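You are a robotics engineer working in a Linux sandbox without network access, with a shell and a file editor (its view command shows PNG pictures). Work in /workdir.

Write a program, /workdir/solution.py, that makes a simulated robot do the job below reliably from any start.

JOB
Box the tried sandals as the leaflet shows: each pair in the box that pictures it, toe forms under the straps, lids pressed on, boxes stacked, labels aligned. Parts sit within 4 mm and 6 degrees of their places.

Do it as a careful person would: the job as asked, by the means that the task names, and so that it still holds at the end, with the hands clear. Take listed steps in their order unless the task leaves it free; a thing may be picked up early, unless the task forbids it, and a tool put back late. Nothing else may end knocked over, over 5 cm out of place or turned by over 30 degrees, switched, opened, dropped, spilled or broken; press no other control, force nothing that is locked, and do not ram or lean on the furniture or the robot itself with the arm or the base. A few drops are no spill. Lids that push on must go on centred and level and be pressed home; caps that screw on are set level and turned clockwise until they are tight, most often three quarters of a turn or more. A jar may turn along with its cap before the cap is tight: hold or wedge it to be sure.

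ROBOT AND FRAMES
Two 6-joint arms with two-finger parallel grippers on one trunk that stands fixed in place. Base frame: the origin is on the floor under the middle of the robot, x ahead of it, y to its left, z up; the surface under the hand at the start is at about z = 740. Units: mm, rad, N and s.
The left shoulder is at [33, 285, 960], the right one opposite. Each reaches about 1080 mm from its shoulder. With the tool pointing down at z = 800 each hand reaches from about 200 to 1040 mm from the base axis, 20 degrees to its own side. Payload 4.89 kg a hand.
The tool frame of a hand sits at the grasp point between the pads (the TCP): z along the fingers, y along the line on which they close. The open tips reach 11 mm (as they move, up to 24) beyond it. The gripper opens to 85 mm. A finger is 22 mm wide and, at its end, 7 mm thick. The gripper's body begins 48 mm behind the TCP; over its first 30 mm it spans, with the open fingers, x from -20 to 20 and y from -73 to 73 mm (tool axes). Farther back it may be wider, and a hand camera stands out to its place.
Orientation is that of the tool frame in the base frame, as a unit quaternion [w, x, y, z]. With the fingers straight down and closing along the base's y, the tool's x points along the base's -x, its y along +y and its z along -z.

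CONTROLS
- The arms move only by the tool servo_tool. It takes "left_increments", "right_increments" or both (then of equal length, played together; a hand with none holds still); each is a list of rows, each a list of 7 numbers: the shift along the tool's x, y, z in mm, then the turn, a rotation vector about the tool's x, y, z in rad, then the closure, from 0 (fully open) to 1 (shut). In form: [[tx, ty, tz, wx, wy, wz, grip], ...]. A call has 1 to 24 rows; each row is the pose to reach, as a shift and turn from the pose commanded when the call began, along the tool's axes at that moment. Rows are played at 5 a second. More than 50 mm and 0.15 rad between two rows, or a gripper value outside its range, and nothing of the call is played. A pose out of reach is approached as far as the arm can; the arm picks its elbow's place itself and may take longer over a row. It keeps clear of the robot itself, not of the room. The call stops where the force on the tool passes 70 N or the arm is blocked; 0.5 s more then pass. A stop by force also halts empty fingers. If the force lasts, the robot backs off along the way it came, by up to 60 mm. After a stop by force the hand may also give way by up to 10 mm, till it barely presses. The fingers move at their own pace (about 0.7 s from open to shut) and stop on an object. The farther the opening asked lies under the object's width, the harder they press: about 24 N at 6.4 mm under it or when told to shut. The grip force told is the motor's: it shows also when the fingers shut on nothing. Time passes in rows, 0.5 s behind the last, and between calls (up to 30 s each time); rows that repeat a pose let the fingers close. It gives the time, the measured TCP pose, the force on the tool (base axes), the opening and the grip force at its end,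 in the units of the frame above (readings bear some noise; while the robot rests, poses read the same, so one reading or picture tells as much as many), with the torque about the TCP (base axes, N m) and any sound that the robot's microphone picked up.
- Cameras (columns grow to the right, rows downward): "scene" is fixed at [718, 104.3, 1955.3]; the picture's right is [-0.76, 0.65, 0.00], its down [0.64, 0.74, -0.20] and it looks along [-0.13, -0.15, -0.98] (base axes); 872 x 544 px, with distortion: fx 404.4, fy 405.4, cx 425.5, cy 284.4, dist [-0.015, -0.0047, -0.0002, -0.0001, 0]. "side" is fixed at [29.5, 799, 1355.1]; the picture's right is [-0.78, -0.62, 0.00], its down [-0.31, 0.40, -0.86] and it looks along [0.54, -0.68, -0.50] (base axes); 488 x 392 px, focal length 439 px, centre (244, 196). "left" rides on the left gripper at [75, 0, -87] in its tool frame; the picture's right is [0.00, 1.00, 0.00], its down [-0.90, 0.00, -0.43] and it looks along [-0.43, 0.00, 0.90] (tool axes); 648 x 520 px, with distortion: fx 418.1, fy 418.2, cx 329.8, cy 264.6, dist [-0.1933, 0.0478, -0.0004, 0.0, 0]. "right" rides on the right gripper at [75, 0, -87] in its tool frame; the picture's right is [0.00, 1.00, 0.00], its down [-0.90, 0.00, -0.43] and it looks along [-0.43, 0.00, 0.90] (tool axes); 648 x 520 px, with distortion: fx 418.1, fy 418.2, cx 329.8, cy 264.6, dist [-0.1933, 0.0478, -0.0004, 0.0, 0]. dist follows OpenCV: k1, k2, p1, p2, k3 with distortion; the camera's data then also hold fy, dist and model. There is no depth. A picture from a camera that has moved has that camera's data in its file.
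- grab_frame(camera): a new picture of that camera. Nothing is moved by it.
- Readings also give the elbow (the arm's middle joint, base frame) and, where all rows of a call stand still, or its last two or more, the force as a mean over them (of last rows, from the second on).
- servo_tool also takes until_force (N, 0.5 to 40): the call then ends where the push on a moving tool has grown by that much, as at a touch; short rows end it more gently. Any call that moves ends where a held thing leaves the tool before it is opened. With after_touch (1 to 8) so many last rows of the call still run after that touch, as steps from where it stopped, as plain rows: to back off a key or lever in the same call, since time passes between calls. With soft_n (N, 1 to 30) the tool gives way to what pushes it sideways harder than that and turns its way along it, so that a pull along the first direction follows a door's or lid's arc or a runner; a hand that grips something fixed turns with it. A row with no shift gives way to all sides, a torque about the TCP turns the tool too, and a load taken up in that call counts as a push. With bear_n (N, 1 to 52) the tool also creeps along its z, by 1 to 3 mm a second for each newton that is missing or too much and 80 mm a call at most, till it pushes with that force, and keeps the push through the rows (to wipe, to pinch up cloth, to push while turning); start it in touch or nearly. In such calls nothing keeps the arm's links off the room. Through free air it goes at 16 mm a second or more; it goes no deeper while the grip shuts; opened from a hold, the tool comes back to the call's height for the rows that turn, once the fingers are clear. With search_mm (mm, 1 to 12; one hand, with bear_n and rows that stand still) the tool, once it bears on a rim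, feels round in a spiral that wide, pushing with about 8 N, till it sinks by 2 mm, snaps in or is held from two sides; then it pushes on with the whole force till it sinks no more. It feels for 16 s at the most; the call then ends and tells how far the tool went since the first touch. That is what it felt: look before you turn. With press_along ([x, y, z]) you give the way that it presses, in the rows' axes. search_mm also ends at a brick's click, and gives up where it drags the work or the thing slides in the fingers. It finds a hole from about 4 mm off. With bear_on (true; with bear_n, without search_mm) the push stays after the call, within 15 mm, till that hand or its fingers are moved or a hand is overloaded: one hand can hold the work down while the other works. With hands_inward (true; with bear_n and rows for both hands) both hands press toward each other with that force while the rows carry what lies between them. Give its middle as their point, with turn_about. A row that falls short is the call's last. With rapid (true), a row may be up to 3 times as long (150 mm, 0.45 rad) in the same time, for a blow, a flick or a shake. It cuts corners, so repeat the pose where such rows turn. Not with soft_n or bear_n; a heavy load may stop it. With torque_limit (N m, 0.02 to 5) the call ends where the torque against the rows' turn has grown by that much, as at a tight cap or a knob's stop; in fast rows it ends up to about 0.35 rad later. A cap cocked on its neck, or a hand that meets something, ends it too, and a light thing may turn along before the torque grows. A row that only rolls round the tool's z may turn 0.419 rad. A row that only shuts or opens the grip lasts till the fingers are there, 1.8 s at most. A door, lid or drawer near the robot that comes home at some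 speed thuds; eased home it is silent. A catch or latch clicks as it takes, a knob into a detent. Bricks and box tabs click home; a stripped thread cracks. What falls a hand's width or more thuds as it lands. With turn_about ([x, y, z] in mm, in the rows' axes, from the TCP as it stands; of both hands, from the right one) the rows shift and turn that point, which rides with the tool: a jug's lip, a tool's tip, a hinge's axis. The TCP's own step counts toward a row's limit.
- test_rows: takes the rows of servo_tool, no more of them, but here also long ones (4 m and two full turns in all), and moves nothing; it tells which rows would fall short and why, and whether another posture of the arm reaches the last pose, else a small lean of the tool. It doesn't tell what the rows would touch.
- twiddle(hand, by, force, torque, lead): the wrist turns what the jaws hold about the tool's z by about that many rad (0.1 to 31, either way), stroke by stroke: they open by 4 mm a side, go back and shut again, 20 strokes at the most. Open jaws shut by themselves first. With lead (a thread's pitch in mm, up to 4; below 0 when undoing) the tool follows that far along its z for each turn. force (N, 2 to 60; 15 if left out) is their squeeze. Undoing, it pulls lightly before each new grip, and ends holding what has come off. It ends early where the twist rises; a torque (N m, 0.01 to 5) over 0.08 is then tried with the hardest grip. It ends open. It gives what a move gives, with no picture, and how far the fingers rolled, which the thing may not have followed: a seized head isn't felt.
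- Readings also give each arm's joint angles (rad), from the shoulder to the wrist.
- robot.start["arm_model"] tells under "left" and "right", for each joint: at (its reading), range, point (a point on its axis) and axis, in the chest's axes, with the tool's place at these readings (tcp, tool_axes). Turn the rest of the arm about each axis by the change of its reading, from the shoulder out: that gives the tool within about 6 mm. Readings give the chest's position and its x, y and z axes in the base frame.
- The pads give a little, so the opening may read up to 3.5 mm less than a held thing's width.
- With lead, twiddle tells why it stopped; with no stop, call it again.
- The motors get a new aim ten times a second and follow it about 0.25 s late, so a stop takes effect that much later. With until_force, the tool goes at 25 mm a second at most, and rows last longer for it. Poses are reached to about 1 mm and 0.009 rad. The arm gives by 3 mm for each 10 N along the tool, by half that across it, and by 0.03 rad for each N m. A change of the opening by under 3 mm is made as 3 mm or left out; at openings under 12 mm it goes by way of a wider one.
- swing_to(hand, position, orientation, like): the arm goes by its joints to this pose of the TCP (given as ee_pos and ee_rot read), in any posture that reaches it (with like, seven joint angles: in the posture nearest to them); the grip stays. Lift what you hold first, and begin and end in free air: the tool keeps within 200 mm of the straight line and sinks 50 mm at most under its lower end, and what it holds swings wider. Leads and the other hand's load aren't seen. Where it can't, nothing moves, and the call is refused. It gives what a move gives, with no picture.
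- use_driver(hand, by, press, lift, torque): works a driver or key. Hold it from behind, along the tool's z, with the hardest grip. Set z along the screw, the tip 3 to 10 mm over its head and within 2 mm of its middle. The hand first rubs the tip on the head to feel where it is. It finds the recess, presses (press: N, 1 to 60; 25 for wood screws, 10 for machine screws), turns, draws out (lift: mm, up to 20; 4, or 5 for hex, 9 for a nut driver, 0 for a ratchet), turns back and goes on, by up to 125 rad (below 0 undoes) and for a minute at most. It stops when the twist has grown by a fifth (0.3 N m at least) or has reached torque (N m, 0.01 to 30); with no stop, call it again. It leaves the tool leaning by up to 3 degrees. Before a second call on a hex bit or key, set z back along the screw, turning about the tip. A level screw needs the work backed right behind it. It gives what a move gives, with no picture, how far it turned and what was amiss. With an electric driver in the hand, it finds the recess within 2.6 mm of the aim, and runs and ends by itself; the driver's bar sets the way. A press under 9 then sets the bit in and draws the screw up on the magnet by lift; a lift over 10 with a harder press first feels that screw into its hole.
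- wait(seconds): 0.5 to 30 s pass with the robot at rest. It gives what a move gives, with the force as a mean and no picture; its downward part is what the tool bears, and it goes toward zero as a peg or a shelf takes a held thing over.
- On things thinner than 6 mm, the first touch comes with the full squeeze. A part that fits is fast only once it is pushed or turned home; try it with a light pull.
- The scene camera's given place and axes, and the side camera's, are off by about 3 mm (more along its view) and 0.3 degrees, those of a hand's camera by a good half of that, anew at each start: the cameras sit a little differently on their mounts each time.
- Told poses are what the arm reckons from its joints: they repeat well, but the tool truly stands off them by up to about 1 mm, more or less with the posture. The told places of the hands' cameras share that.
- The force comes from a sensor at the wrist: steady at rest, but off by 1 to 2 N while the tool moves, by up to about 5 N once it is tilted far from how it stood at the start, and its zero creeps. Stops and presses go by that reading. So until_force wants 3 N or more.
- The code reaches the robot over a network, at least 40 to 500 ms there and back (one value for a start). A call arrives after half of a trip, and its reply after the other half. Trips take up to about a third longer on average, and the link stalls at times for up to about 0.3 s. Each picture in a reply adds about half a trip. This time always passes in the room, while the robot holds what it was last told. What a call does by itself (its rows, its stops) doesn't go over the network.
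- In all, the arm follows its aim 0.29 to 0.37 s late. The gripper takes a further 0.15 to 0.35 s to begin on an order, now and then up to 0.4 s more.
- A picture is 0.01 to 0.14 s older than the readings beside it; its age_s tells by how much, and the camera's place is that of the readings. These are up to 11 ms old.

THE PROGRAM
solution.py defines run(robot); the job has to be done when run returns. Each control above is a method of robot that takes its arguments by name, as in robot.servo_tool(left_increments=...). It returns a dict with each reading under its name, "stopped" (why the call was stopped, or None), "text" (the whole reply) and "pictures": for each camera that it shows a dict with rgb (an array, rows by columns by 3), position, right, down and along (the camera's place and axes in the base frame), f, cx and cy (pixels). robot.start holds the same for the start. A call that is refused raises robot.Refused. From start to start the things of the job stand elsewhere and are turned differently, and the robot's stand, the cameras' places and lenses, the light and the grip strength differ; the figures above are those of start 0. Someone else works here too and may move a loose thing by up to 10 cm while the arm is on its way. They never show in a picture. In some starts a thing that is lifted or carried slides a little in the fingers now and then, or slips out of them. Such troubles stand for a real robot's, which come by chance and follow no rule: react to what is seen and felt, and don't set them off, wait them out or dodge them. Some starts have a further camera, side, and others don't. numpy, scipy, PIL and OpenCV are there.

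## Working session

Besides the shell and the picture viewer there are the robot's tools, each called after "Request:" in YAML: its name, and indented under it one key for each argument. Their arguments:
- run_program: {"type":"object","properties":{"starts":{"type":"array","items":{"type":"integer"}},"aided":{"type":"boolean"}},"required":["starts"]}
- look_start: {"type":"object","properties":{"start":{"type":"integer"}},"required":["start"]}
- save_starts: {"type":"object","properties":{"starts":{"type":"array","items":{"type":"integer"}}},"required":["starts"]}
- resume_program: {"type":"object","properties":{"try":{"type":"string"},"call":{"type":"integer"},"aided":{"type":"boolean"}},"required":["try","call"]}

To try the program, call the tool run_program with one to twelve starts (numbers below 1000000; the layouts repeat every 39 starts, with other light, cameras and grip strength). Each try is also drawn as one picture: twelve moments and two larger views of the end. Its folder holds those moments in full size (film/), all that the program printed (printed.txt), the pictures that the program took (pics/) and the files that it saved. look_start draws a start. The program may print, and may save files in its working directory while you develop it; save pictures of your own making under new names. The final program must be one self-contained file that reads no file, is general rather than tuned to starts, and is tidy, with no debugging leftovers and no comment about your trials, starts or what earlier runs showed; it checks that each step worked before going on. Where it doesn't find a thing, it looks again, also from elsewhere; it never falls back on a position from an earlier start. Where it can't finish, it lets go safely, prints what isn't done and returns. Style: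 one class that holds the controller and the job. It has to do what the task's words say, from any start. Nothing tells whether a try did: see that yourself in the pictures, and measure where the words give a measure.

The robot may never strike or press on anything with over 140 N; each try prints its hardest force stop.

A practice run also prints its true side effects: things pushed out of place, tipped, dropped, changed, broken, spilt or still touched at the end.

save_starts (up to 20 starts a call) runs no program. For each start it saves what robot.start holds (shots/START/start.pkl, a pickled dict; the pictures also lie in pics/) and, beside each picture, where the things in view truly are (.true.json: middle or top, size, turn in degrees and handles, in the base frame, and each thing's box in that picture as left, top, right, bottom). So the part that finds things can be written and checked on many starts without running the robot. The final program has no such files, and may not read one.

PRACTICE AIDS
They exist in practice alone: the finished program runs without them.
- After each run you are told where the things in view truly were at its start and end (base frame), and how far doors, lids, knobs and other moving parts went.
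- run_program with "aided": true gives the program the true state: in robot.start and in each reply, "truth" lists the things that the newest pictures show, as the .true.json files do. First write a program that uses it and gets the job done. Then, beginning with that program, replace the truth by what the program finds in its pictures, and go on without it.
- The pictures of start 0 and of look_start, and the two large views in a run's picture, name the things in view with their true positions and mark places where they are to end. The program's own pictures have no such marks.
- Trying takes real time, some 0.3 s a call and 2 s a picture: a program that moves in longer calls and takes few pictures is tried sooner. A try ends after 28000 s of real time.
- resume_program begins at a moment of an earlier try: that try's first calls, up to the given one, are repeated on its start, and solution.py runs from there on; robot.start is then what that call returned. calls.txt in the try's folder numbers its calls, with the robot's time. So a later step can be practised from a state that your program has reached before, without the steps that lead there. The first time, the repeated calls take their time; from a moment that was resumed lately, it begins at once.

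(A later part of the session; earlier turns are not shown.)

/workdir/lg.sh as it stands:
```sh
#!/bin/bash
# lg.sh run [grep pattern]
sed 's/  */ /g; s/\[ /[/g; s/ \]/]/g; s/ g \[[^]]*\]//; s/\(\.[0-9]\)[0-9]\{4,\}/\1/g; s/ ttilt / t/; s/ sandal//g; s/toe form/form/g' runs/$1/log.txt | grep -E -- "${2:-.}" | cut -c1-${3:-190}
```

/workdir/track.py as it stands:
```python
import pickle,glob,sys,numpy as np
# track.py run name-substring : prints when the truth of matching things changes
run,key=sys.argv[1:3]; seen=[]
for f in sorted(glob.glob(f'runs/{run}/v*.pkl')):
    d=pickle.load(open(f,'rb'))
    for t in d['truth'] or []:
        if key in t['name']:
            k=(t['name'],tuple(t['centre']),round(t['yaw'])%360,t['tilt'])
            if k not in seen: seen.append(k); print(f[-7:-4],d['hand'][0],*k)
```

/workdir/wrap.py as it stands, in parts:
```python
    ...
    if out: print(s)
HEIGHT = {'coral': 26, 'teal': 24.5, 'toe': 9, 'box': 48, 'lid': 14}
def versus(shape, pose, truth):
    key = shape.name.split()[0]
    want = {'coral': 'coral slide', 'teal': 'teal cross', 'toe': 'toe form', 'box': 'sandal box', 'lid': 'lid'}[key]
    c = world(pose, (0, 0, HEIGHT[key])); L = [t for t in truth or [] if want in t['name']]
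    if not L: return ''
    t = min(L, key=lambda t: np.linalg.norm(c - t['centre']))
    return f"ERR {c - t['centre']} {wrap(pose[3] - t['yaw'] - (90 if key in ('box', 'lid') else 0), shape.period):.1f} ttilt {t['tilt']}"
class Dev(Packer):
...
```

Request:
run_program:
  starts: [38,1,4,25]
  aided: true

```text
start 38: the program ran to its end; ended at 481 s after 261 calls; force stops 0; side effects: none; picture: runs/036_start38/film.png
truly, at the start (base frame, mm): coral slide sandal middle [501.0, -405.0, 774.0], turned -143.0 degrees; toe form middle [765.0, 458.0, 758.0], turned -47.0 degrees; coral slide sandal middle [587.0, 320.0, 775.0], turned 177.0 degrees; toe form middle [759.0, -353.0, 758.0], turned 56.0 degrees; lagoon sandal box middle [590.0, -63.0, 797.0], turned -90.0 degrees; teal cross-strap sandal middle [563.0, 430.0, 774.0], turned -177.0 degrees; toe form middle [905.0, 458.0, 758.0], turned -70.0 degrees; teal cross-strap sandal middle [587.0, -230.0, 774.0], turned 3.0 degrees; toe form middle [927.0, -369.0, 758.0], turned -10.0 degrees; navy box lid middle [862.0, 217.0, 763.0], turned 180.0 degrees; navy box lid middle [862.0, -127.0, 763.0], turned 180.0 degrees; coral sandal box middle [590.0, 153.0, 797.0], turned -90.0 degrees; returns board middle [690.0, 45.0, 744.0], turned -90.0 degrees
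truly, at the end (base frame, mm): coral slide sandal middle [594.0, 221.0, 779.0], turned -13.0 degrees; toe form middle [765.0, 458.0, 758.0], turned -47.0 degrees; coral slide sandal middle [587.0, 320.0, 775.0], turned 177.0 degrees; toe form middle [759.0, -353.0, 758.0], turned 56.0 degrees; lagoon sandal box middle [590.0, -63.0, 797.0], turned -90.0 degrees; teal cross-strap sandal middle [563.0, 430.0, 774.0], turned -177.0 degrees; toe form middle [905.0, 458.0, 758.0], turned -70.0 degrees; teal cross-strap sandal middle [587.0, -230.0, 774.0], turned 3.0 degrees; toe form middle [927.0, -369.0, 758.0], turned -10.0 degrees; navy box lid middle [862.0, 217.0, 763.0], turned 180.0 degrees; navy box lid middle [862.0, -127.0, 763.0], turned 180.0 degrees
   EXC in set_down c85 v32: something is in the way of the coral left sandal
   EXC in set_down c113 v39: something is in the way of the coral left sandal
   EXC in set_down c141 v46: something is in the way of the coral left sandal
   EXC in set_down c169 v53: something is in the way of the coral left sandal
   EXC in set_down c197 v60: something is in the way of the coral left sandal
   EXC in set_down c225 v67: something is in the way of the coral left sandal
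   EXC in set_down c253 v74: something is in the way of the coral left sandal
   EXC in install c258 v74: the coral left sandal could not be put in its place
Stopped: the coral left sandal could not be put in its place. Not done: boxing the coral pair, its toe forms, the first lid, stacking the boxes, boxing the teal pair, the teal pair's toe forms, the second lid, squaring up the stack.
calls 261 pictures 74 time 481 cpu 17

start 1: the program ran to its end; ended at 443 s after 172 calls; force stops 0; side effects: none; picture: runs/036_start1/film.png
truly, at the start (base frame, mm): coral slide sandal middle [317.0, -563.0, 774.0], turned 88.0 degrees; toe form middle [592.0, 321.0, 758.0], turned -54.0 degrees; coral slide sandal middle [387.0, 171.0, 775.0], turned 177.0 degrees; toe form middle [434.0, -476.0, 758.0], turned 165.0 degrees; lagoon sandal box middle [390.0, -213.0, 797.0], turned -90.0 degrees; teal cross-strap sandal middle [363.0, 303.0, 774.0], turned 162.0 degrees; toe form middle [727.0, 295.0, 758.0], turned 28.0 degrees; teal cross-strap sandal middle [387.0, -380.0, 774.0], turned 3.0 degrees; toe form middle [687.0, -534.0, 758.0], turned 165.0 degrees; navy box lid middle [662.0, 67.0, 763.0], turned -180.0 degrees; navy box lid middle [662.0, -277.0, 763.0], turned -180.0 degrees; coral sandal box middle [390.0, 3.0, 797.0], turned -90.0 degrees; number one cube middle [530.0, -634.0, 754.0], turned -88.0 degrees; number nine cube middle [592.0, -634.0, 754.0], turned -89.0 degrees; number three cube middle [654.0, -634.0, 754.0], turned -92.0 degrees; returns board middle [490.0, -105.0, 744.0], turned -90.0 degrees
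truly, at the end (base frame, mm): coral slide sandal middle [391.0, 48.0, 779.0], turned 0.0 degrees; toe form middle [415.0, 49.0, 774.0], turned -3.0 degrees; coral slide sandal middle [391.0, -38.0, 779.0], turned -179.0 degrees; toe form middle [434.0, -476.0, 758.0], turned 165.0 degrees; lagoon sandal box middle [390.0, -213.0, 797.0], turned -90.0 degrees; teal cross-strap sandal middle [363.0, 303.0, 774.0], turned 162.0 degrees; toe form middle [449.0, -35.0, 777.0], turned 1.0 degrees; teal cross-strap sandal middle [387.0, -380.0, 774.0], turned 3.0 degrees; toe form middle [687.0, -534.0, 758.0], turned 165.0 degrees; navy box lid middle [662.0, 67.0, 763.0], turned -180.0 degrees; navy box lid middle [662.0, -277.0, 763.0], turned -180.0 degrees; number one cube middle [530.0, -634.0, 754.0], turned -88.0 degrees; number nine cube middle [530.0, -696.0, 754.0], turned -94.0 degrees; number nine cube middle [592.0, -634.0, 754.0], turned -89.0 degrees; number two cube middle [530.0, -758.0, 754.0], turned -85.0 degrees; number two cube middle [592.0, -696.0, 754.0], turned -98.0 degrees
   EXC in find c169 v63: no coral right sandal was found
Stopped: no coral right sandal was found. Not done: its toe forms, the first lid, stacking the boxes, boxing the teal pair, the teal pair's toe forms, the second lid, squaring up the stack.
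calls 172 pictures 63 time 443 cpu 26

start 4: the program ran to its end; ended at 546 s after 219 calls; force stops 0; side effects: none; picture: runs/036_start4/film.png
truly, at the start (base frame, mm): coral slide sandal middle [529.0, -305.0, 775.0], turned 176.0 degrees; toe form middle [710.0, 501.0, 758.0], turned -49.0 degrees; coral slide sandal middle [537.0, 370.0, 775.0], turned 177.0 degrees; toe form middle [720.0, -340.0, 758.0], turned -121.0 degrees; lagoon sandal box middle [540.0, -13.0, 797.0], turned -90.0 degrees; teal cross-strap sandal middle [483.0, 502.0, 774.0], turned -5.0 degrees; toe form middle [891.0, 481.0, 758.0], turned -93.0 degrees; teal cross-strap sandal middle [537.0, -180.0, 774.0], turned 3.0 degrees; toe form middle [820.0, -352.0, 757.0], turned 155.0 degrees; navy box lid middle [812.0, 267.0, 763.0], turned 180.0 degrees; navy box lid middle [812.0, -77.0, 763.0], turned 180.0 degrees; number one cube middle [680.0, -434.0, 754.0], turned -88.0 degrees; number nine cube middle [742.0, -434.0, 754.0], turned -89.0 degrees; coral sandal box middle [540.0, 203.0, 797.0], turned -90.0 degrees; number three cube middle [804.0, -434.0, 754.0], turned -92.0 degrees; number nine cube middle [680.0, -496.0, 754.0], turned -94.0 degrees
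truly, at the end (base frame, mm): coral slide sandal middle [540.0, 245.0, 779.0], turned 0.0 degrees; toe form middle [564.0, 247.0, 774.0], turned 0.0 degrees; coral slide sandal middle [541.0, 160.0, 779.0], turned -179.0 degrees; toe form middle [720.0, -340.0, 758.0], turned -121.0 degrees; lagoon sandal box middle [540.0, -13.0, 797.0], turned -90.0 degrees; teal cross-strap sandal middle [483.0, 502.0, 774.0], turned -5.0 degrees; toe form middle [516.0, 159.0, 774.0], turned -180.0 degrees; teal cross-strap sandal middle [537.0, -180.0, 774.0], turned 3.0 degrees; toe form middle [820.0, -352.0, 756.0], turned 155.0 degrees; navy box lid middle [540.0, 202.0, 833.0], turned -90.0 degrees; navy box lid middle [812.0, -77.0, 763.0], turned -180.0 degrees
The toe form in the coral right sandal is over 4 mm off its place.
   EXC in find c216 v70: 'closed'
Stopped: 'closed'. Not done: stacking the boxes, boxing the teal pair, the teal pair's toe forms, the second lid, squaring up the stack.
calls 219 pictures 70 time 546 cpu 26

start 25: the program ran to its end; ended at 550 s after 214 calls; force stops 0; side effects: none; picture: runs/036_start25/film.png
truly, at the start (base frame, mm): coral slide sandal middle [363.0, -489.0, 775.0], turned -3.0 degrees; toe form middle [587.0, 326.0, 758.0], turned 170.0 degrees; coral slide sandal middle [387.0, 171.0, 775.0], turned 177.0 degrees; toe form middle [552.0, -529.0, 758.0], turned 113.0 degrees; lagoon sandal box middle [390.0, -213.0, 797.0], turned -90.0 degrees; teal cross-strap sandal middle [350.0, 311.0, 774.0], turned 166.0 degrees; toe form middle [765.0, 308.0, 756.0], turned 68.0 degrees; teal cross-strap sandal middle [387.0, -380.0, 774.0], turned 3.0 degrees; toe form middle [738.0, -526.0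, 758.0], turned 21.0 degrees; navy box lid middle [662.0, 67.0, 763.0], turned -180.0 degrees; navy box lid middle [662.0, -277.0, 763.0], turned -180.0 degrees; number one cube middle [530.0, -634.0, 754.0], turned -88.0 degrees; coral sandal box middle [390.0, 3.0, 797.0], turned -90.0 degrees; number nine cube middle [592.0, -634.0, 754.0], turned -89.0 degrees; boxing leaflet middle [878.0, -91.0, 873.0], turned -90.0 degrees; number three cube middle [654.0, -634.0, 754.0], turned -92.0 degrees
truly, at the end (base frame, mm): coral slide sandal middle [388.0, 48.0, 779.0], turned -1.0 degrees; toe form middle [552.0, -529.0, 758.0], turned 113.0 degrees; lagoon sandal box middle [390.0, -213.0, 797.0], turned -90.0 degrees; teal cross-strap sandal middle [350.0, 311.0, 774.0], turned 166.0 degrees; toe form middle [368.0, -40.0, 774.0], turned -2.0 degrees; teal cross-strap sandal middle [387.0, -380.0, 774.0], turned 3.0 degrees; toe form middle [738.0, -526.0, 758.0], turned 21.0 degrees; navy box lid middle [390.0, 3.0, 833.0], turned -90.0 degrees; navy box lid middle [662.0, -277.0, 763.0], turned -180.0 degrees; number one cube middle [530.0, -634.0, 754.0], turned -88.0 degrees; number nine cube middle [530.0, -696.0, 754.0], turned -94.0 degrees; number nine cube middle [592.0, -634.0, 754.0], turned -89.0 degrees; number two cube middle [530.0, -758.0, 754.0], turned -85.0 degrees; number two cube middle [592.0, -696.0, 754.0], turned -98.0 degrees
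   EXC in find c211 v68: 'closed'
Stopped: 'closed'. Not done: stacking the boxes, boxing the teal pair, the teal pair's toe forms, the second lid, squaring up the stack.
calls 214 pictures 68 time 550 cpu 26
```

```bash
cd /workdir && sed -i "s/HEIGHT = {'coral'/HEIGHT = {'closed': 14, 'coral'/; s/want = {'coral'/want = {'closed': 'lid', 'coral'/; s/key in ('box', 'lid')/key in ('box', 'lid', 'closed')/" wrap.py; ./lg.sh 036_start38 "." 260 | sed -n '/> install/,$p' | awk '!s[$0]++' | grep -vE "^ *(>|<) (find|load_offset)" | sed 's/stopped in row.*along as[^(]*//' | head -48; python track.py 036_start38 "coral"
```

```text
 > install c39 t92 (coral left, [590.7 194.2 753. 0. 0. -0.], (1.8, 1.8, 2.2))
 !short 40 right [330. -560. 1080.] [327.9 -558.2 1080.] [0.6 0.3 0.6]
 fit coral left [19] -> [586.8 315.6 746.7 179.3 1.4 4.7] q 0.17 ERR [-0.8 -2.3 -2.4] 2.3 t0
 fit coral left [19] -> [586.6 317.2 749. 178.8 0. 0.] q 0.13 ERR [-0.4 -2.8 0.] 1.8 t0
 fit coral left [19] -> [586.7 317.2 749. 178.8 0. 0.] q 0.14 ERR [-0.3 -2.8 0.] 1.8 t0
 fit coral left [19] -> [589.8 313.8 743.4 178.8 -2.7 9.3] q 0.14 ERR [4.1 -2. -6.] 1.8 t0
 fit coral left [19] -> [587.4 325.8 749. 173. -0. -0.] q 0.27 ERR [0.4 5.8 0.] -4.0 t0
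 fit coral left [19] -> [586.7 317. 749. 178.9 0. 0.] q 0.16 ERR [-0.3 -3. 0.] 1.9 t0
 fit coral left [20] -> [500.8 -403.6 747.8 -143.6 3.3 -4.8] q 0.76 ERR [-0.2 -1.2 -0.4] -0.6 t6
 fit coral left [20] -> [502.6 -403.7 749. -144.1 -0. -0.] q 0.60 ERR [1.6 1.3 1.] -1.1 t6
 fit box [21] -> [590.7 150.9 749. 0. 0. -0.1] q 0.97 ERR [0.7 -2. 0.] 0.0 t0
 fit box [21] -> [590.7 151. 749. 0. 0. -0.] q 0.97 ERR [0.7 -2. -0.] 0.0 t0
 > pick c47 t121 (right, coral left, [500.8 -403.6 747.8 -143.6 3.3 -4.8], v20)
 !short 48 right [472.4 -429.5 849.5] [476.9 -429.5 848.] [-0.1 0.5 0.4]
 fit coral left [20, 22] -> [500.5 -403.6 748. -143.5 3.7 -4.9] q 0.74 ERR [-0.6 -1.3 -0.2] -0.5 t6
 fit coral left [20, 22] -> [503.3 -403.2 747.8 -144.5 0. -0.] q 0.45 ERR [2.3 1.8 -0.2] -1.5 t6
 fit coral left [23] -> [500.1 -404.6 748.7 -145.4 4. -6.3] q 0.69 ERR [0.2 -1.9 0.5] -0.4 t7
 < pick w 60.8 [-3.2 -1.3 4.3] grasp [36.3 0.4 50.9 93.9 -0. -0.2]
 > set_down c53 t134 ([590.6 194. 753. 0. 0. -0.])
 fit coral left [24] -> [592.2 192.4 870.1 -2.4 1.2 -0.7] q 0.71 ERR [1.7 -1.2 0.1] -0.4 t1
 fit coral left [25] -> [592.3 192.7 762.5 -1.9 0.9 -0.9] q 0.71 ERR [1.7 -0.9 -0.5] -0.9 t1
 fit coral left [26] -> [591.3 192.2 752.5 -1.2 -0.1 -0.3] q 0.75 ERR [1.2 -1.7 -0.5] -0.2 t0
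 fit coral left [26] -> [591.4 192.1 753. -1.2 -0. -0.] q 0.75 ERR [1.4 -1.9 -0.] -0.2 t0
 fit box [27] -> [590.7 151.1 749. 0. -0.1 -0.1] q 0.97 ERR [0.6 -1.9 -0.] 0.0 t0
 fit box [27] -> [590.6 151.2 749. 0. -0. -0.] q 0.97 ERR [0.6 -1.8 -0.] 0.0 t0
 > pick c66 t160 (right, coral left, [591.4 192.1 753. -1.2 -0. -0.], v26)
 fit coral left [26, 28] -> [591.4 192.2 752.6 -1.2 0.3 -0.3] q 0.73 ERR [1.6 -1.7 -0.4] -0.2 t0
 fit coral left [26, 28] -> [591.2 192.2 753. -1.2 -0. -0.] q 0.73 ERR [1.2 -1.8 -0.] -0.2 t0
 fit coral left [29] -> [591.3 193.6 752.6 -2.8 0.7 -0.7] q 0.71 ERR [1.6 -1.1 -0.4] -0.8 t0
 < pick w 60.8 [-0.6 -1. 4.6] grasp [35.2 0.4 51.1 94. 0.1 -0.2]
 > set_down c72 t171 ([590.2 195.2 753. 0.7 -0. -0.])
 fit coral left [30] -> [590.8 196.8 868.8 -1.1 1. -0.6] q 0.72 ERR [2.2 -1. -0.3] -1.1 t0
 !stop 76 ('r', [625.6, 196.1, 895.4], [0.6, 0.1, -1.0], 60.8)
 fit coral left [31] -> [590.5 197.2 869.6 -0.9 0.8 0.3] q 0.71 ERR [1.8 -1.9 0.6] -0.9 t1
 !stop 80 ('r', [625.8, 196.0, 894.4], [0.3, -0.9, -0.3], 60.5)
 fit coral left [32] -> [590.1 197.6 869.4 -1.4 1.3 0.8] q 0.70 ERR [1.7 -1.7 0.4] -0.4 t2
 !stop 84 ('r', [625.6, 196.9, 893.8], [0.5, -0.6, -0.4], 60.5)
 EXC in set_down c85 v32: something is in the way of the coral left
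 > recover c85 t189 ()
 !stop 87 ('r', [626.1, 191.7, 805.8], [0.4, -0.1, -1.0], 60.5)
 < recover [591.3 191.8 751. -1.2 0.2 0.1]
 fit coral left [33] -> [590.9 195. 752.5 -3.5 0.1 -0.4] q 0.74 ERR [0.9 -1.8 -0.5] 0.5 t0
 fit coral left [33] -> [590.8 195. 753. -3.5 -0. -0.] q 0.75 ERR [0.8 -2. -0.] 0.5 t0
 fit box [34] -> [590.7 150.9 748.9 0. -0. -0.1] q 0.97 ERR [0.7 -2. -0.1] 0.0 t0
 fit box [34] -> [590.7 151. 749. 0. -0. -0.] q 0.97 ERR [0.7 -2. -0.] 0.0 t0
 > pick c94 t205 (right, coral left, [590.8 195. 753. -3.5 -0. -0.], v33)
 fit coral left [33, 35] -> [591. 195. 752.4 -3.5 0.2 -0.2] q 0.73 ERR [1.1 -1.9 -0.6] 0.5 t0
 fit coral left [33, 35] -> [590.9 194.9 753. -3.5 -0. -0.] q 0.74 ERR [0.9 -2.1 -0.] 0.5 t0
001 l coral slide sandal (501.0, -405.0, 774.0) 217 6
001 l coral slide sandal (587.0, 320.0, 775.0) 177 0
001 l coral sandal box (590.0, 153.0, 797.0) 270 0
023 r coral slide sandal (500.0, -406.0, 774.0) 215 7
024 r coral slide sandal (591.0, 194.0, 896.0) 358 1
025 r coral slide sandal (591.0, 194.0, 789.0) 359 1
026 r coral slide sandal (590.0, 194.0, 779.0) 359 0
029 r coral slide sandal (590.0, 195.0, 779.0) 358 0
030 r coral slide sandal (589.0, 198.0, 895.0) 0 0
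031 r coral slide sandal (589.0, 199.0, 895.0) 0 1
032 r coral slide sandal (589.0, 199.0, 895.0) 359 2
033 r coral slide sandal (590.0, 197.0, 779.0) 356 0
036 r coral slide sandal (591.0, 198.0, 779.0) 356 0
036 r coral sandal box (591.0, 153.0, 797.0) 270 0
037 r coral slide sandal (590.0, 198.0, 894.0) 2 0
038 r coral slide sandal (590.0, 198.0, 895.0) 1 1
039 r coral slide sandal (590.0, 198.0, 895.0) 2 2
040 r coral slide sandal (590.0, 199.0, 779.0) 354 0
043 r coral slide sandal (591.0, 200.0, 779.0) 353 0
044 r coral slide sandal (590.0, 197.0, 894.0) 2 0
045 r coral slide sandal (589.0, 198.0, 898.0) 1 3
046 r coral slide sandal (590.0, 199.0, 894.0) 1 2
047 r coral slide sandal (591.0, 204.0, 779.0) 353 0
047 r coral sandal box (591.0, 159.0, 797.0) 270 0
050 r coral slide sandal (592.0, 204.0, 779.0) 352 0
050 r coral sandal box (592.0, 159.0, 797.0) 270 0
051 r coral slide sandal (591.0, 203.0, 894.0) 1 0
052 r coral slide sandal (591.0, 203.0, 895.0) 2 2
053 r coral slide sandal (591.0, 204.0, 895.0) 1 2
054 r coral slide sandal (593.0, 207.0, 779.0) 351 0
054 r coral sandal box (591.0, 162.0, 797.0) 269 0
057 r coral slide sandal (593.0, 208.0, 779.0) 350 0
058 r coral slide sandal (592.0, 206.0, 895.0) 0 1
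059 r coral slide sandal (591.0, 207.0, 895.0) 1 1
060 r coral slide sandal (590.0, 208.0, 895.0) 0 2
061 r coral slide sandal (593.0, 211.0, 779.0) 349 0
061 r coral sandal box (590.0, 167.0, 797.0) 268 0
064 r coral slide sandal (594.0, 212.0, 779.0) 348 0
065 r coral slide sandal (592.0, 212.0, 895.0) 359 0
065 r coral sandal box (590.0, 168.0, 797.0) 268 0
066 r coral slide sandal (591.0, 212.0, 895.0) 359 1
067 r coral slide sandal (591.0, 212.0, 895.0) 359 2
068 r coral slide sandal (594.0, 215.0, 779.0) 347 0
068 r coral sandal box (589.0, 173.0, 797.0) 267 0
071 r coral slide sandal (595.0, 215.0, 779.0) 347 0
072 r coral slide sandal (592.0, 216.0, 894.0) 359 1
073 r coral slide sandal (591.0, 220.0, 896.0) 358 6
073 r coral sandal box (590.0, 174.0, 797.0) 267 0
074 r coral slide sandal (590.0, 218.0, 895.0) 359 3
```

View /workdir/runs/036_start38/film.png

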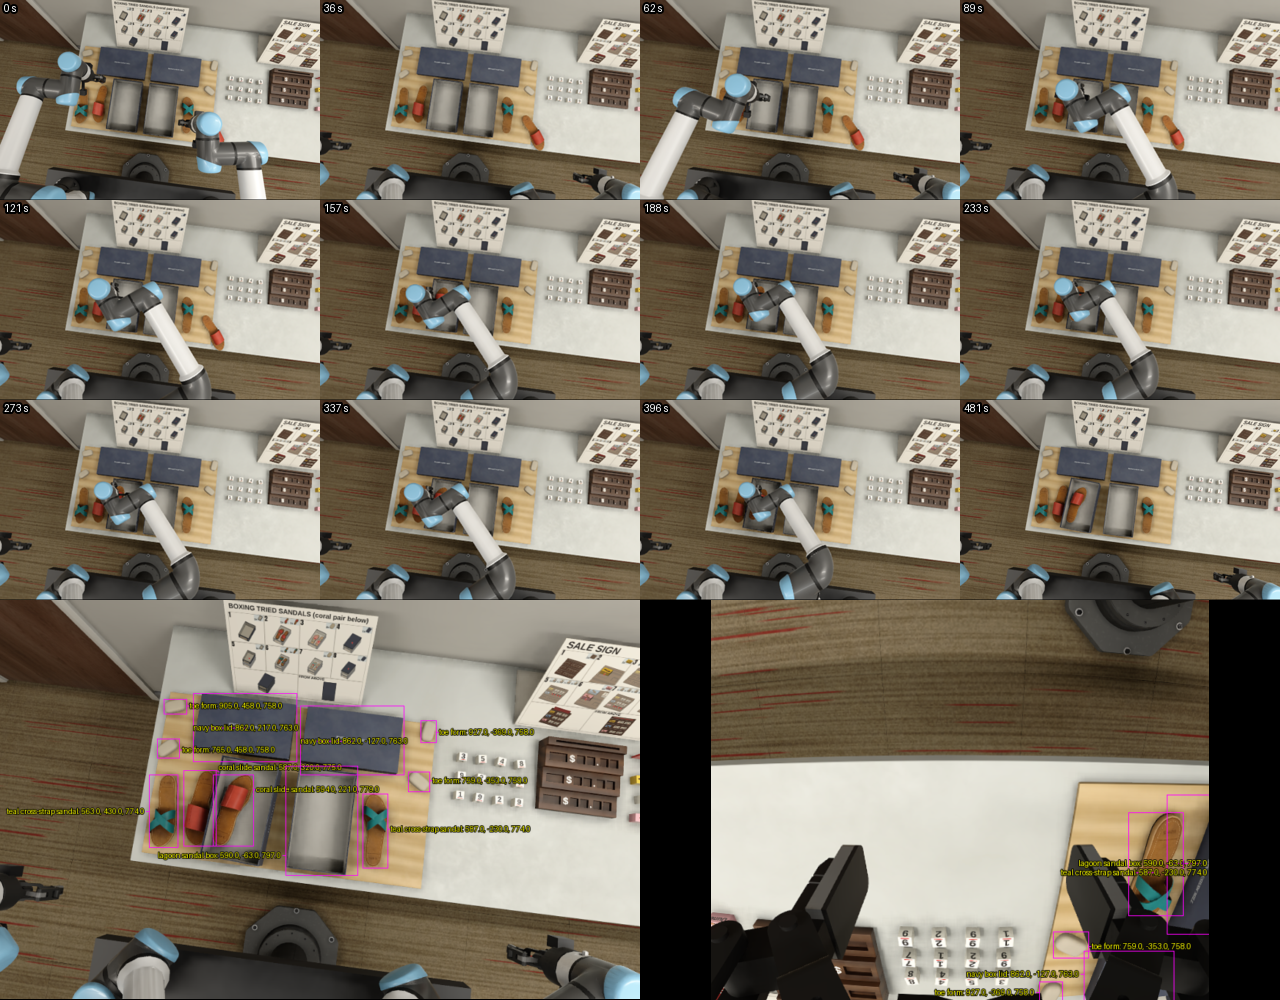

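```bash
cd /workdir && ./lg.sh 036_start1 "." 150 | sed -n '/> insert_form.*right/,$p' | awk '!s[$0]++' | grep -vE "^ *(>|<) (load_offset)" | sed 's/stopped in row.*//' | head -30; for r in 4 25; do echo == $r; ./lg.sh 036_start$r "." 130| grep -B2 -E "< form_in" | grep -E "fit form|< form"; done; python track.py 036_start25 "coral" | cut -c1-70
```

```text
 > insert_form c133 t356 (coral right)
 > install c133 t356 (form, [448.2 -35.1 768.3 -178.9 0. -0.], (7, 2.4, 4))
 > find c133 t356 (form, None, [448.2 -35.1 768.3 -178.9 0. -0.], None)
 fit form [48] -> [726.9 294.8 749. 28.4 2. 3.2] q 0.95 ERR [0.5 -0.5 -0.] 0.4 t0
 fit form [48] -> [727.2 294.6 749. 28.9 0. 0.] q 0.94 ERR [0.2 -0.4 0.] 0.9 t0
 fit form [48] -> [727.1 294.6 749. 29. -0. 0.] q 0.94 ERR [0.1 -0.4 0.] 1.0 t0
 < find (left, [727.2 294.6 749. -151.1 -0. -0.], v48)
 > find c135 t362 (coral right, [390.2 -37.9 753. -178.9 0. -0.], [390.2 -37.9 753. -178.9 0. -0.], left, 130)
 fit coral right [49] -> [390.2 -37.8 752.4 -178.8 0.3 -0.9] q 0.65 ERR [-0.9 -0.2 -0.6] 0.2 t0
 fit coral right [49] -> [390.4 -37.8 753. -178.9 0. -0.] q 0.65 ERR [-0.6 0.2 -0.] 0.1 t0
 < find (left, [390.4 -37.8 753. -178.9 0. -0.], v49)
 > pick c137 t366 (left, form, [727.2 294.6 749. -151.1 -0. -0.], v48)
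 fit form [48, 50] -> [727. 294.6 748.2 -151.1 -0.6 -3.1] q 0.93 ERR [0.3 -0.8 -0.8] 0.9 t0
 fit form [48, 50] -> [727.1 294.6 749. -150.9 0. -0.] q 0.87 ERR [0.1 -0.4 -0.] 1.1 t0
 fit form [51] -> [727.2 294.7 748.4 -150.6 -0. 0.] q 0.86 ERR [0.2 -1.3 -0.6] 0.4 t0
 < pick w 68.0 [0.4 0.7 0.8] grasp [0. 0.4 18.3 89.9 0.2 0.1]
 > set_down c143 t378 ([448.4 -35.1 768.3 -178.9 0. -0.])
 fit form [52] -> [448.8 -26.3 878.2 -178.4 0.3 0.7] q 0.45 ERR [-0.3 8.8 8.2] 0.6 t0
 fit form [53] -> [448.3 -33.8 778.2 -178.8 -0.2 0.3] q 0.70 ERR [-0.6 1.3 1.2] 0.2 t0
 > find c151 t397 (form, [448.4 -35.1 768.3 -178.9 0. -0.], [448.2 -35.1 768.3 -178.9 0. -0.], left)
 fit form [54] -> [448.6 -34.5 773. -178.8 3.3 1.3] q 1.00 ERR [-0.9 0.7 5.] 0.2 t1
 fit form [54] -> [448.4 -35.2 768.3 -178.7 -0. 0.] q 0.69 ERR [-0.6 -0.2 0.3] 0.3 t1
 fit form [54] -> [448.4 -35.2 768.3 -178.7 -0. 0.] q 0.71 ERR [-0.6 -0.2 0.3] 0.3 t1
 < find (left, [448.4 -35.2 768.3 -178.7 -0. 0.], v54)
 > find c153 t400 (coral right, [390.4 -37.8 753. -178.9 0. -0.], [390.4 -37.8 753. -178.9 0. -0.], left, 130)
 fit coral right [55] -> [389.7 -37.7 752.8 -178.6 0.9 -0.9] q 0.41 ERR [-1.6 -0.1 -0.2] 0.4 t0
 fit coral right [55] -> [390.3 -37.8 753. -178.9 0. -0.] q 0.41 ERR [-0.7 0.2 -0.] 0.1 t0
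 fit coral right [55] -> [402.7 37.4 766.3 0.3 15.3 -30.] q 0.38 ERR [17.6 2.4 9.] 0.3 t0
 fit coral right [55] -> [391. 45.4 753. -1.7 -0. -0.] q 0.25 ERR [-0. -2.6 -0.] -1.7 t0
 fit coral right [55] -> [391. 45.1 753. -1.9 0. -0.] q 0.26 ERR [-0. -2.9 -0.] -1.9 t0
== 4
 fit form [44] -> [481.6 246.4 768.3 0.4 1.3 -0.] q 0.99 ERR [-0.2 -0.6 0.3] -0.6 t1
 < form_in_sandal [-58.5 0.7 15.3 0.5 1.3 -0.]
 fit form [45] -> [513.9 246.1 767.4 0.5 2.8 0.] q 0.83 ERR [-0.7 0.1 0.4] 0.5 t2
 < form_in_sandal [-26. 0.2 14.4 0.6 2.8 0.]
 fit form [46] -> [542.2 247.9 766.2 -0. 2.3 -0.] q 0.48 ERR [-1.4 -0.1 0.2] -1.0 t2
 < form_in_sandal [2. 2.1 13.2 0. 2.3 -0.]
 fit form [47] -> [562.8 247.6 765.6 -0.9 1.2 -0.] q 0.36 ERR [-1. -0.4 0.6] -0.9 t1
 < form_in_sandal [22.5 1.9 12.6 -0.8 1.2 -0.]
 fit form [56] -> [597.9 161.2 768.2 -179.2 1.2 0.] q 0.92 ERR [-0.3 0.2 0.2] -0.2 t1
 < form_in_sandal [-56.6 -0.4 15.2 0.1 1.2 0.]
 fit form [57] -> [565.6 162.9 767.4 178.9 2.8 -0.1] q 0.72 ERR [0.1 -0.1 0.4] 0.9 t2
 < form_in_sandal [-26.2 -2.1 14.4 -1.9 2.8 -0.1]
 fit form [58] -> [535.8 160.7 766.1 -179.3 2.3 0.1] q 0.43 ERR [-0.6 0.7 0.1] -0.3 t2
 < form_in_sandal [4.4 -0.3 13.1 -0.2 2.3 0.1]
 fit form [59] -> [515.6 156. 765.6 179.9 1.2 -0.] q 0.18 ERR [-0.6 -4. 0.6] -0.1 t1
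 < form_in_sandal [23.8 3.9 12.6 -1. 1.2 -0.]
== 25
 fit form [44] -> [330.6 49.1 768.3 -0.6 1.2 -0.] q 0.80 ERR [0.8 0.1 0.3] 0.4 t1
 < form_in_sandal [-58.2 1. 15.3 0.2 1.2 -0.]
 fit form [45] -> [363.9 47.7 767.3 -3.7 2.8 -0.2] q 0.79 ERR [0.4 0.7 0.3] 0.3 t2
 < form_in_sandal [-24.9 0.2 14.3 -3. 2.8 -0.2]
 fit form [46] -> [392.3 46.4 766.1 -3.6 2.3 0.] q 0.54 ERR [0.6 0.4 0.1] 0.4 t2
 < form_in_sandal [3.6 -0.7 13.1 -3. 2.3 0.]
 fit form [47] -> [412.4 47.9 765.6 -3.5 1.2 0.] q 0.37 ERR [0.6 -0.1 0.6] -0.5 t1
 < form_in_sandal [23.4 0.7 12.6 -2.8 1.2 0.]
 fit form [56] -> [448.3 -38.3 768.2 179.1 1.2 0.] q 0.97 ERR [0.1 -0.2 0.2] 0.1 t1
 < form_in_sandal [-56.6 -0. 15.2 -1.6 1.2 0.]
 fit form [57] -> [414.7 -36. 767.3 175.3 2.8 -0.2] q 0.71 ERR [0.3 -0. 0.3] 1.3 t2
 < form_in_sandal [-24.5 -2. 14.3 -5.7 2.8 -0.2]
 fit form [58] -> [385.8 -37.9 766. 177.5 2.3 0.1] q 0.44 ERR [-0.5 0.1 0.] 0.5 t2
 < form_in_sandal [5.7 -0.9 13. -3.6 2.3 0.1]
 fit form [59] -> [367.2 -40.1 765.6 178.2 1.2 0.] q 0.38 ERR [-1. -0. 0.6] 0.2 t1
 < form_in_sandal [23.6 0.7 12.6 -2.9 1.2 0.]
001 l coral slide sandal (363.0, -489.0, 775.0) 357 0
001 l coral slide sandal (387.0, 171.0, 775.0) 177 0
001 l coral sandal box (390.0, 3.0, 797.0) 270 0
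023 r coral slide sandal (362.0, -489.0, 775.0) 356 0
024 r coral slide sandal (388.0, 47.0, 895.0) 359 1
025 r coral slide sandal (389.0, 47.0, 788.0) 359 0
026 r coral slide sandal (388.0, 48.0, 779.0) 359 0
032 l coral slide sandal (390.0, -40.0, 895.0) 181 0
033 l coral slide sandal (389.0, -39.0, 789.0) 181 0
034 l coral slide sandal (390.0, -39.0, 779.0) 181 0
042 l coral slide sandal (388.0, 47.0, 779.0) 359 0
066 l coral slide sandal (390.0, -38.0, 779.0) 181 0
067 l coral slide sandal (391.0, -39.0, 779.0) 181 0
```

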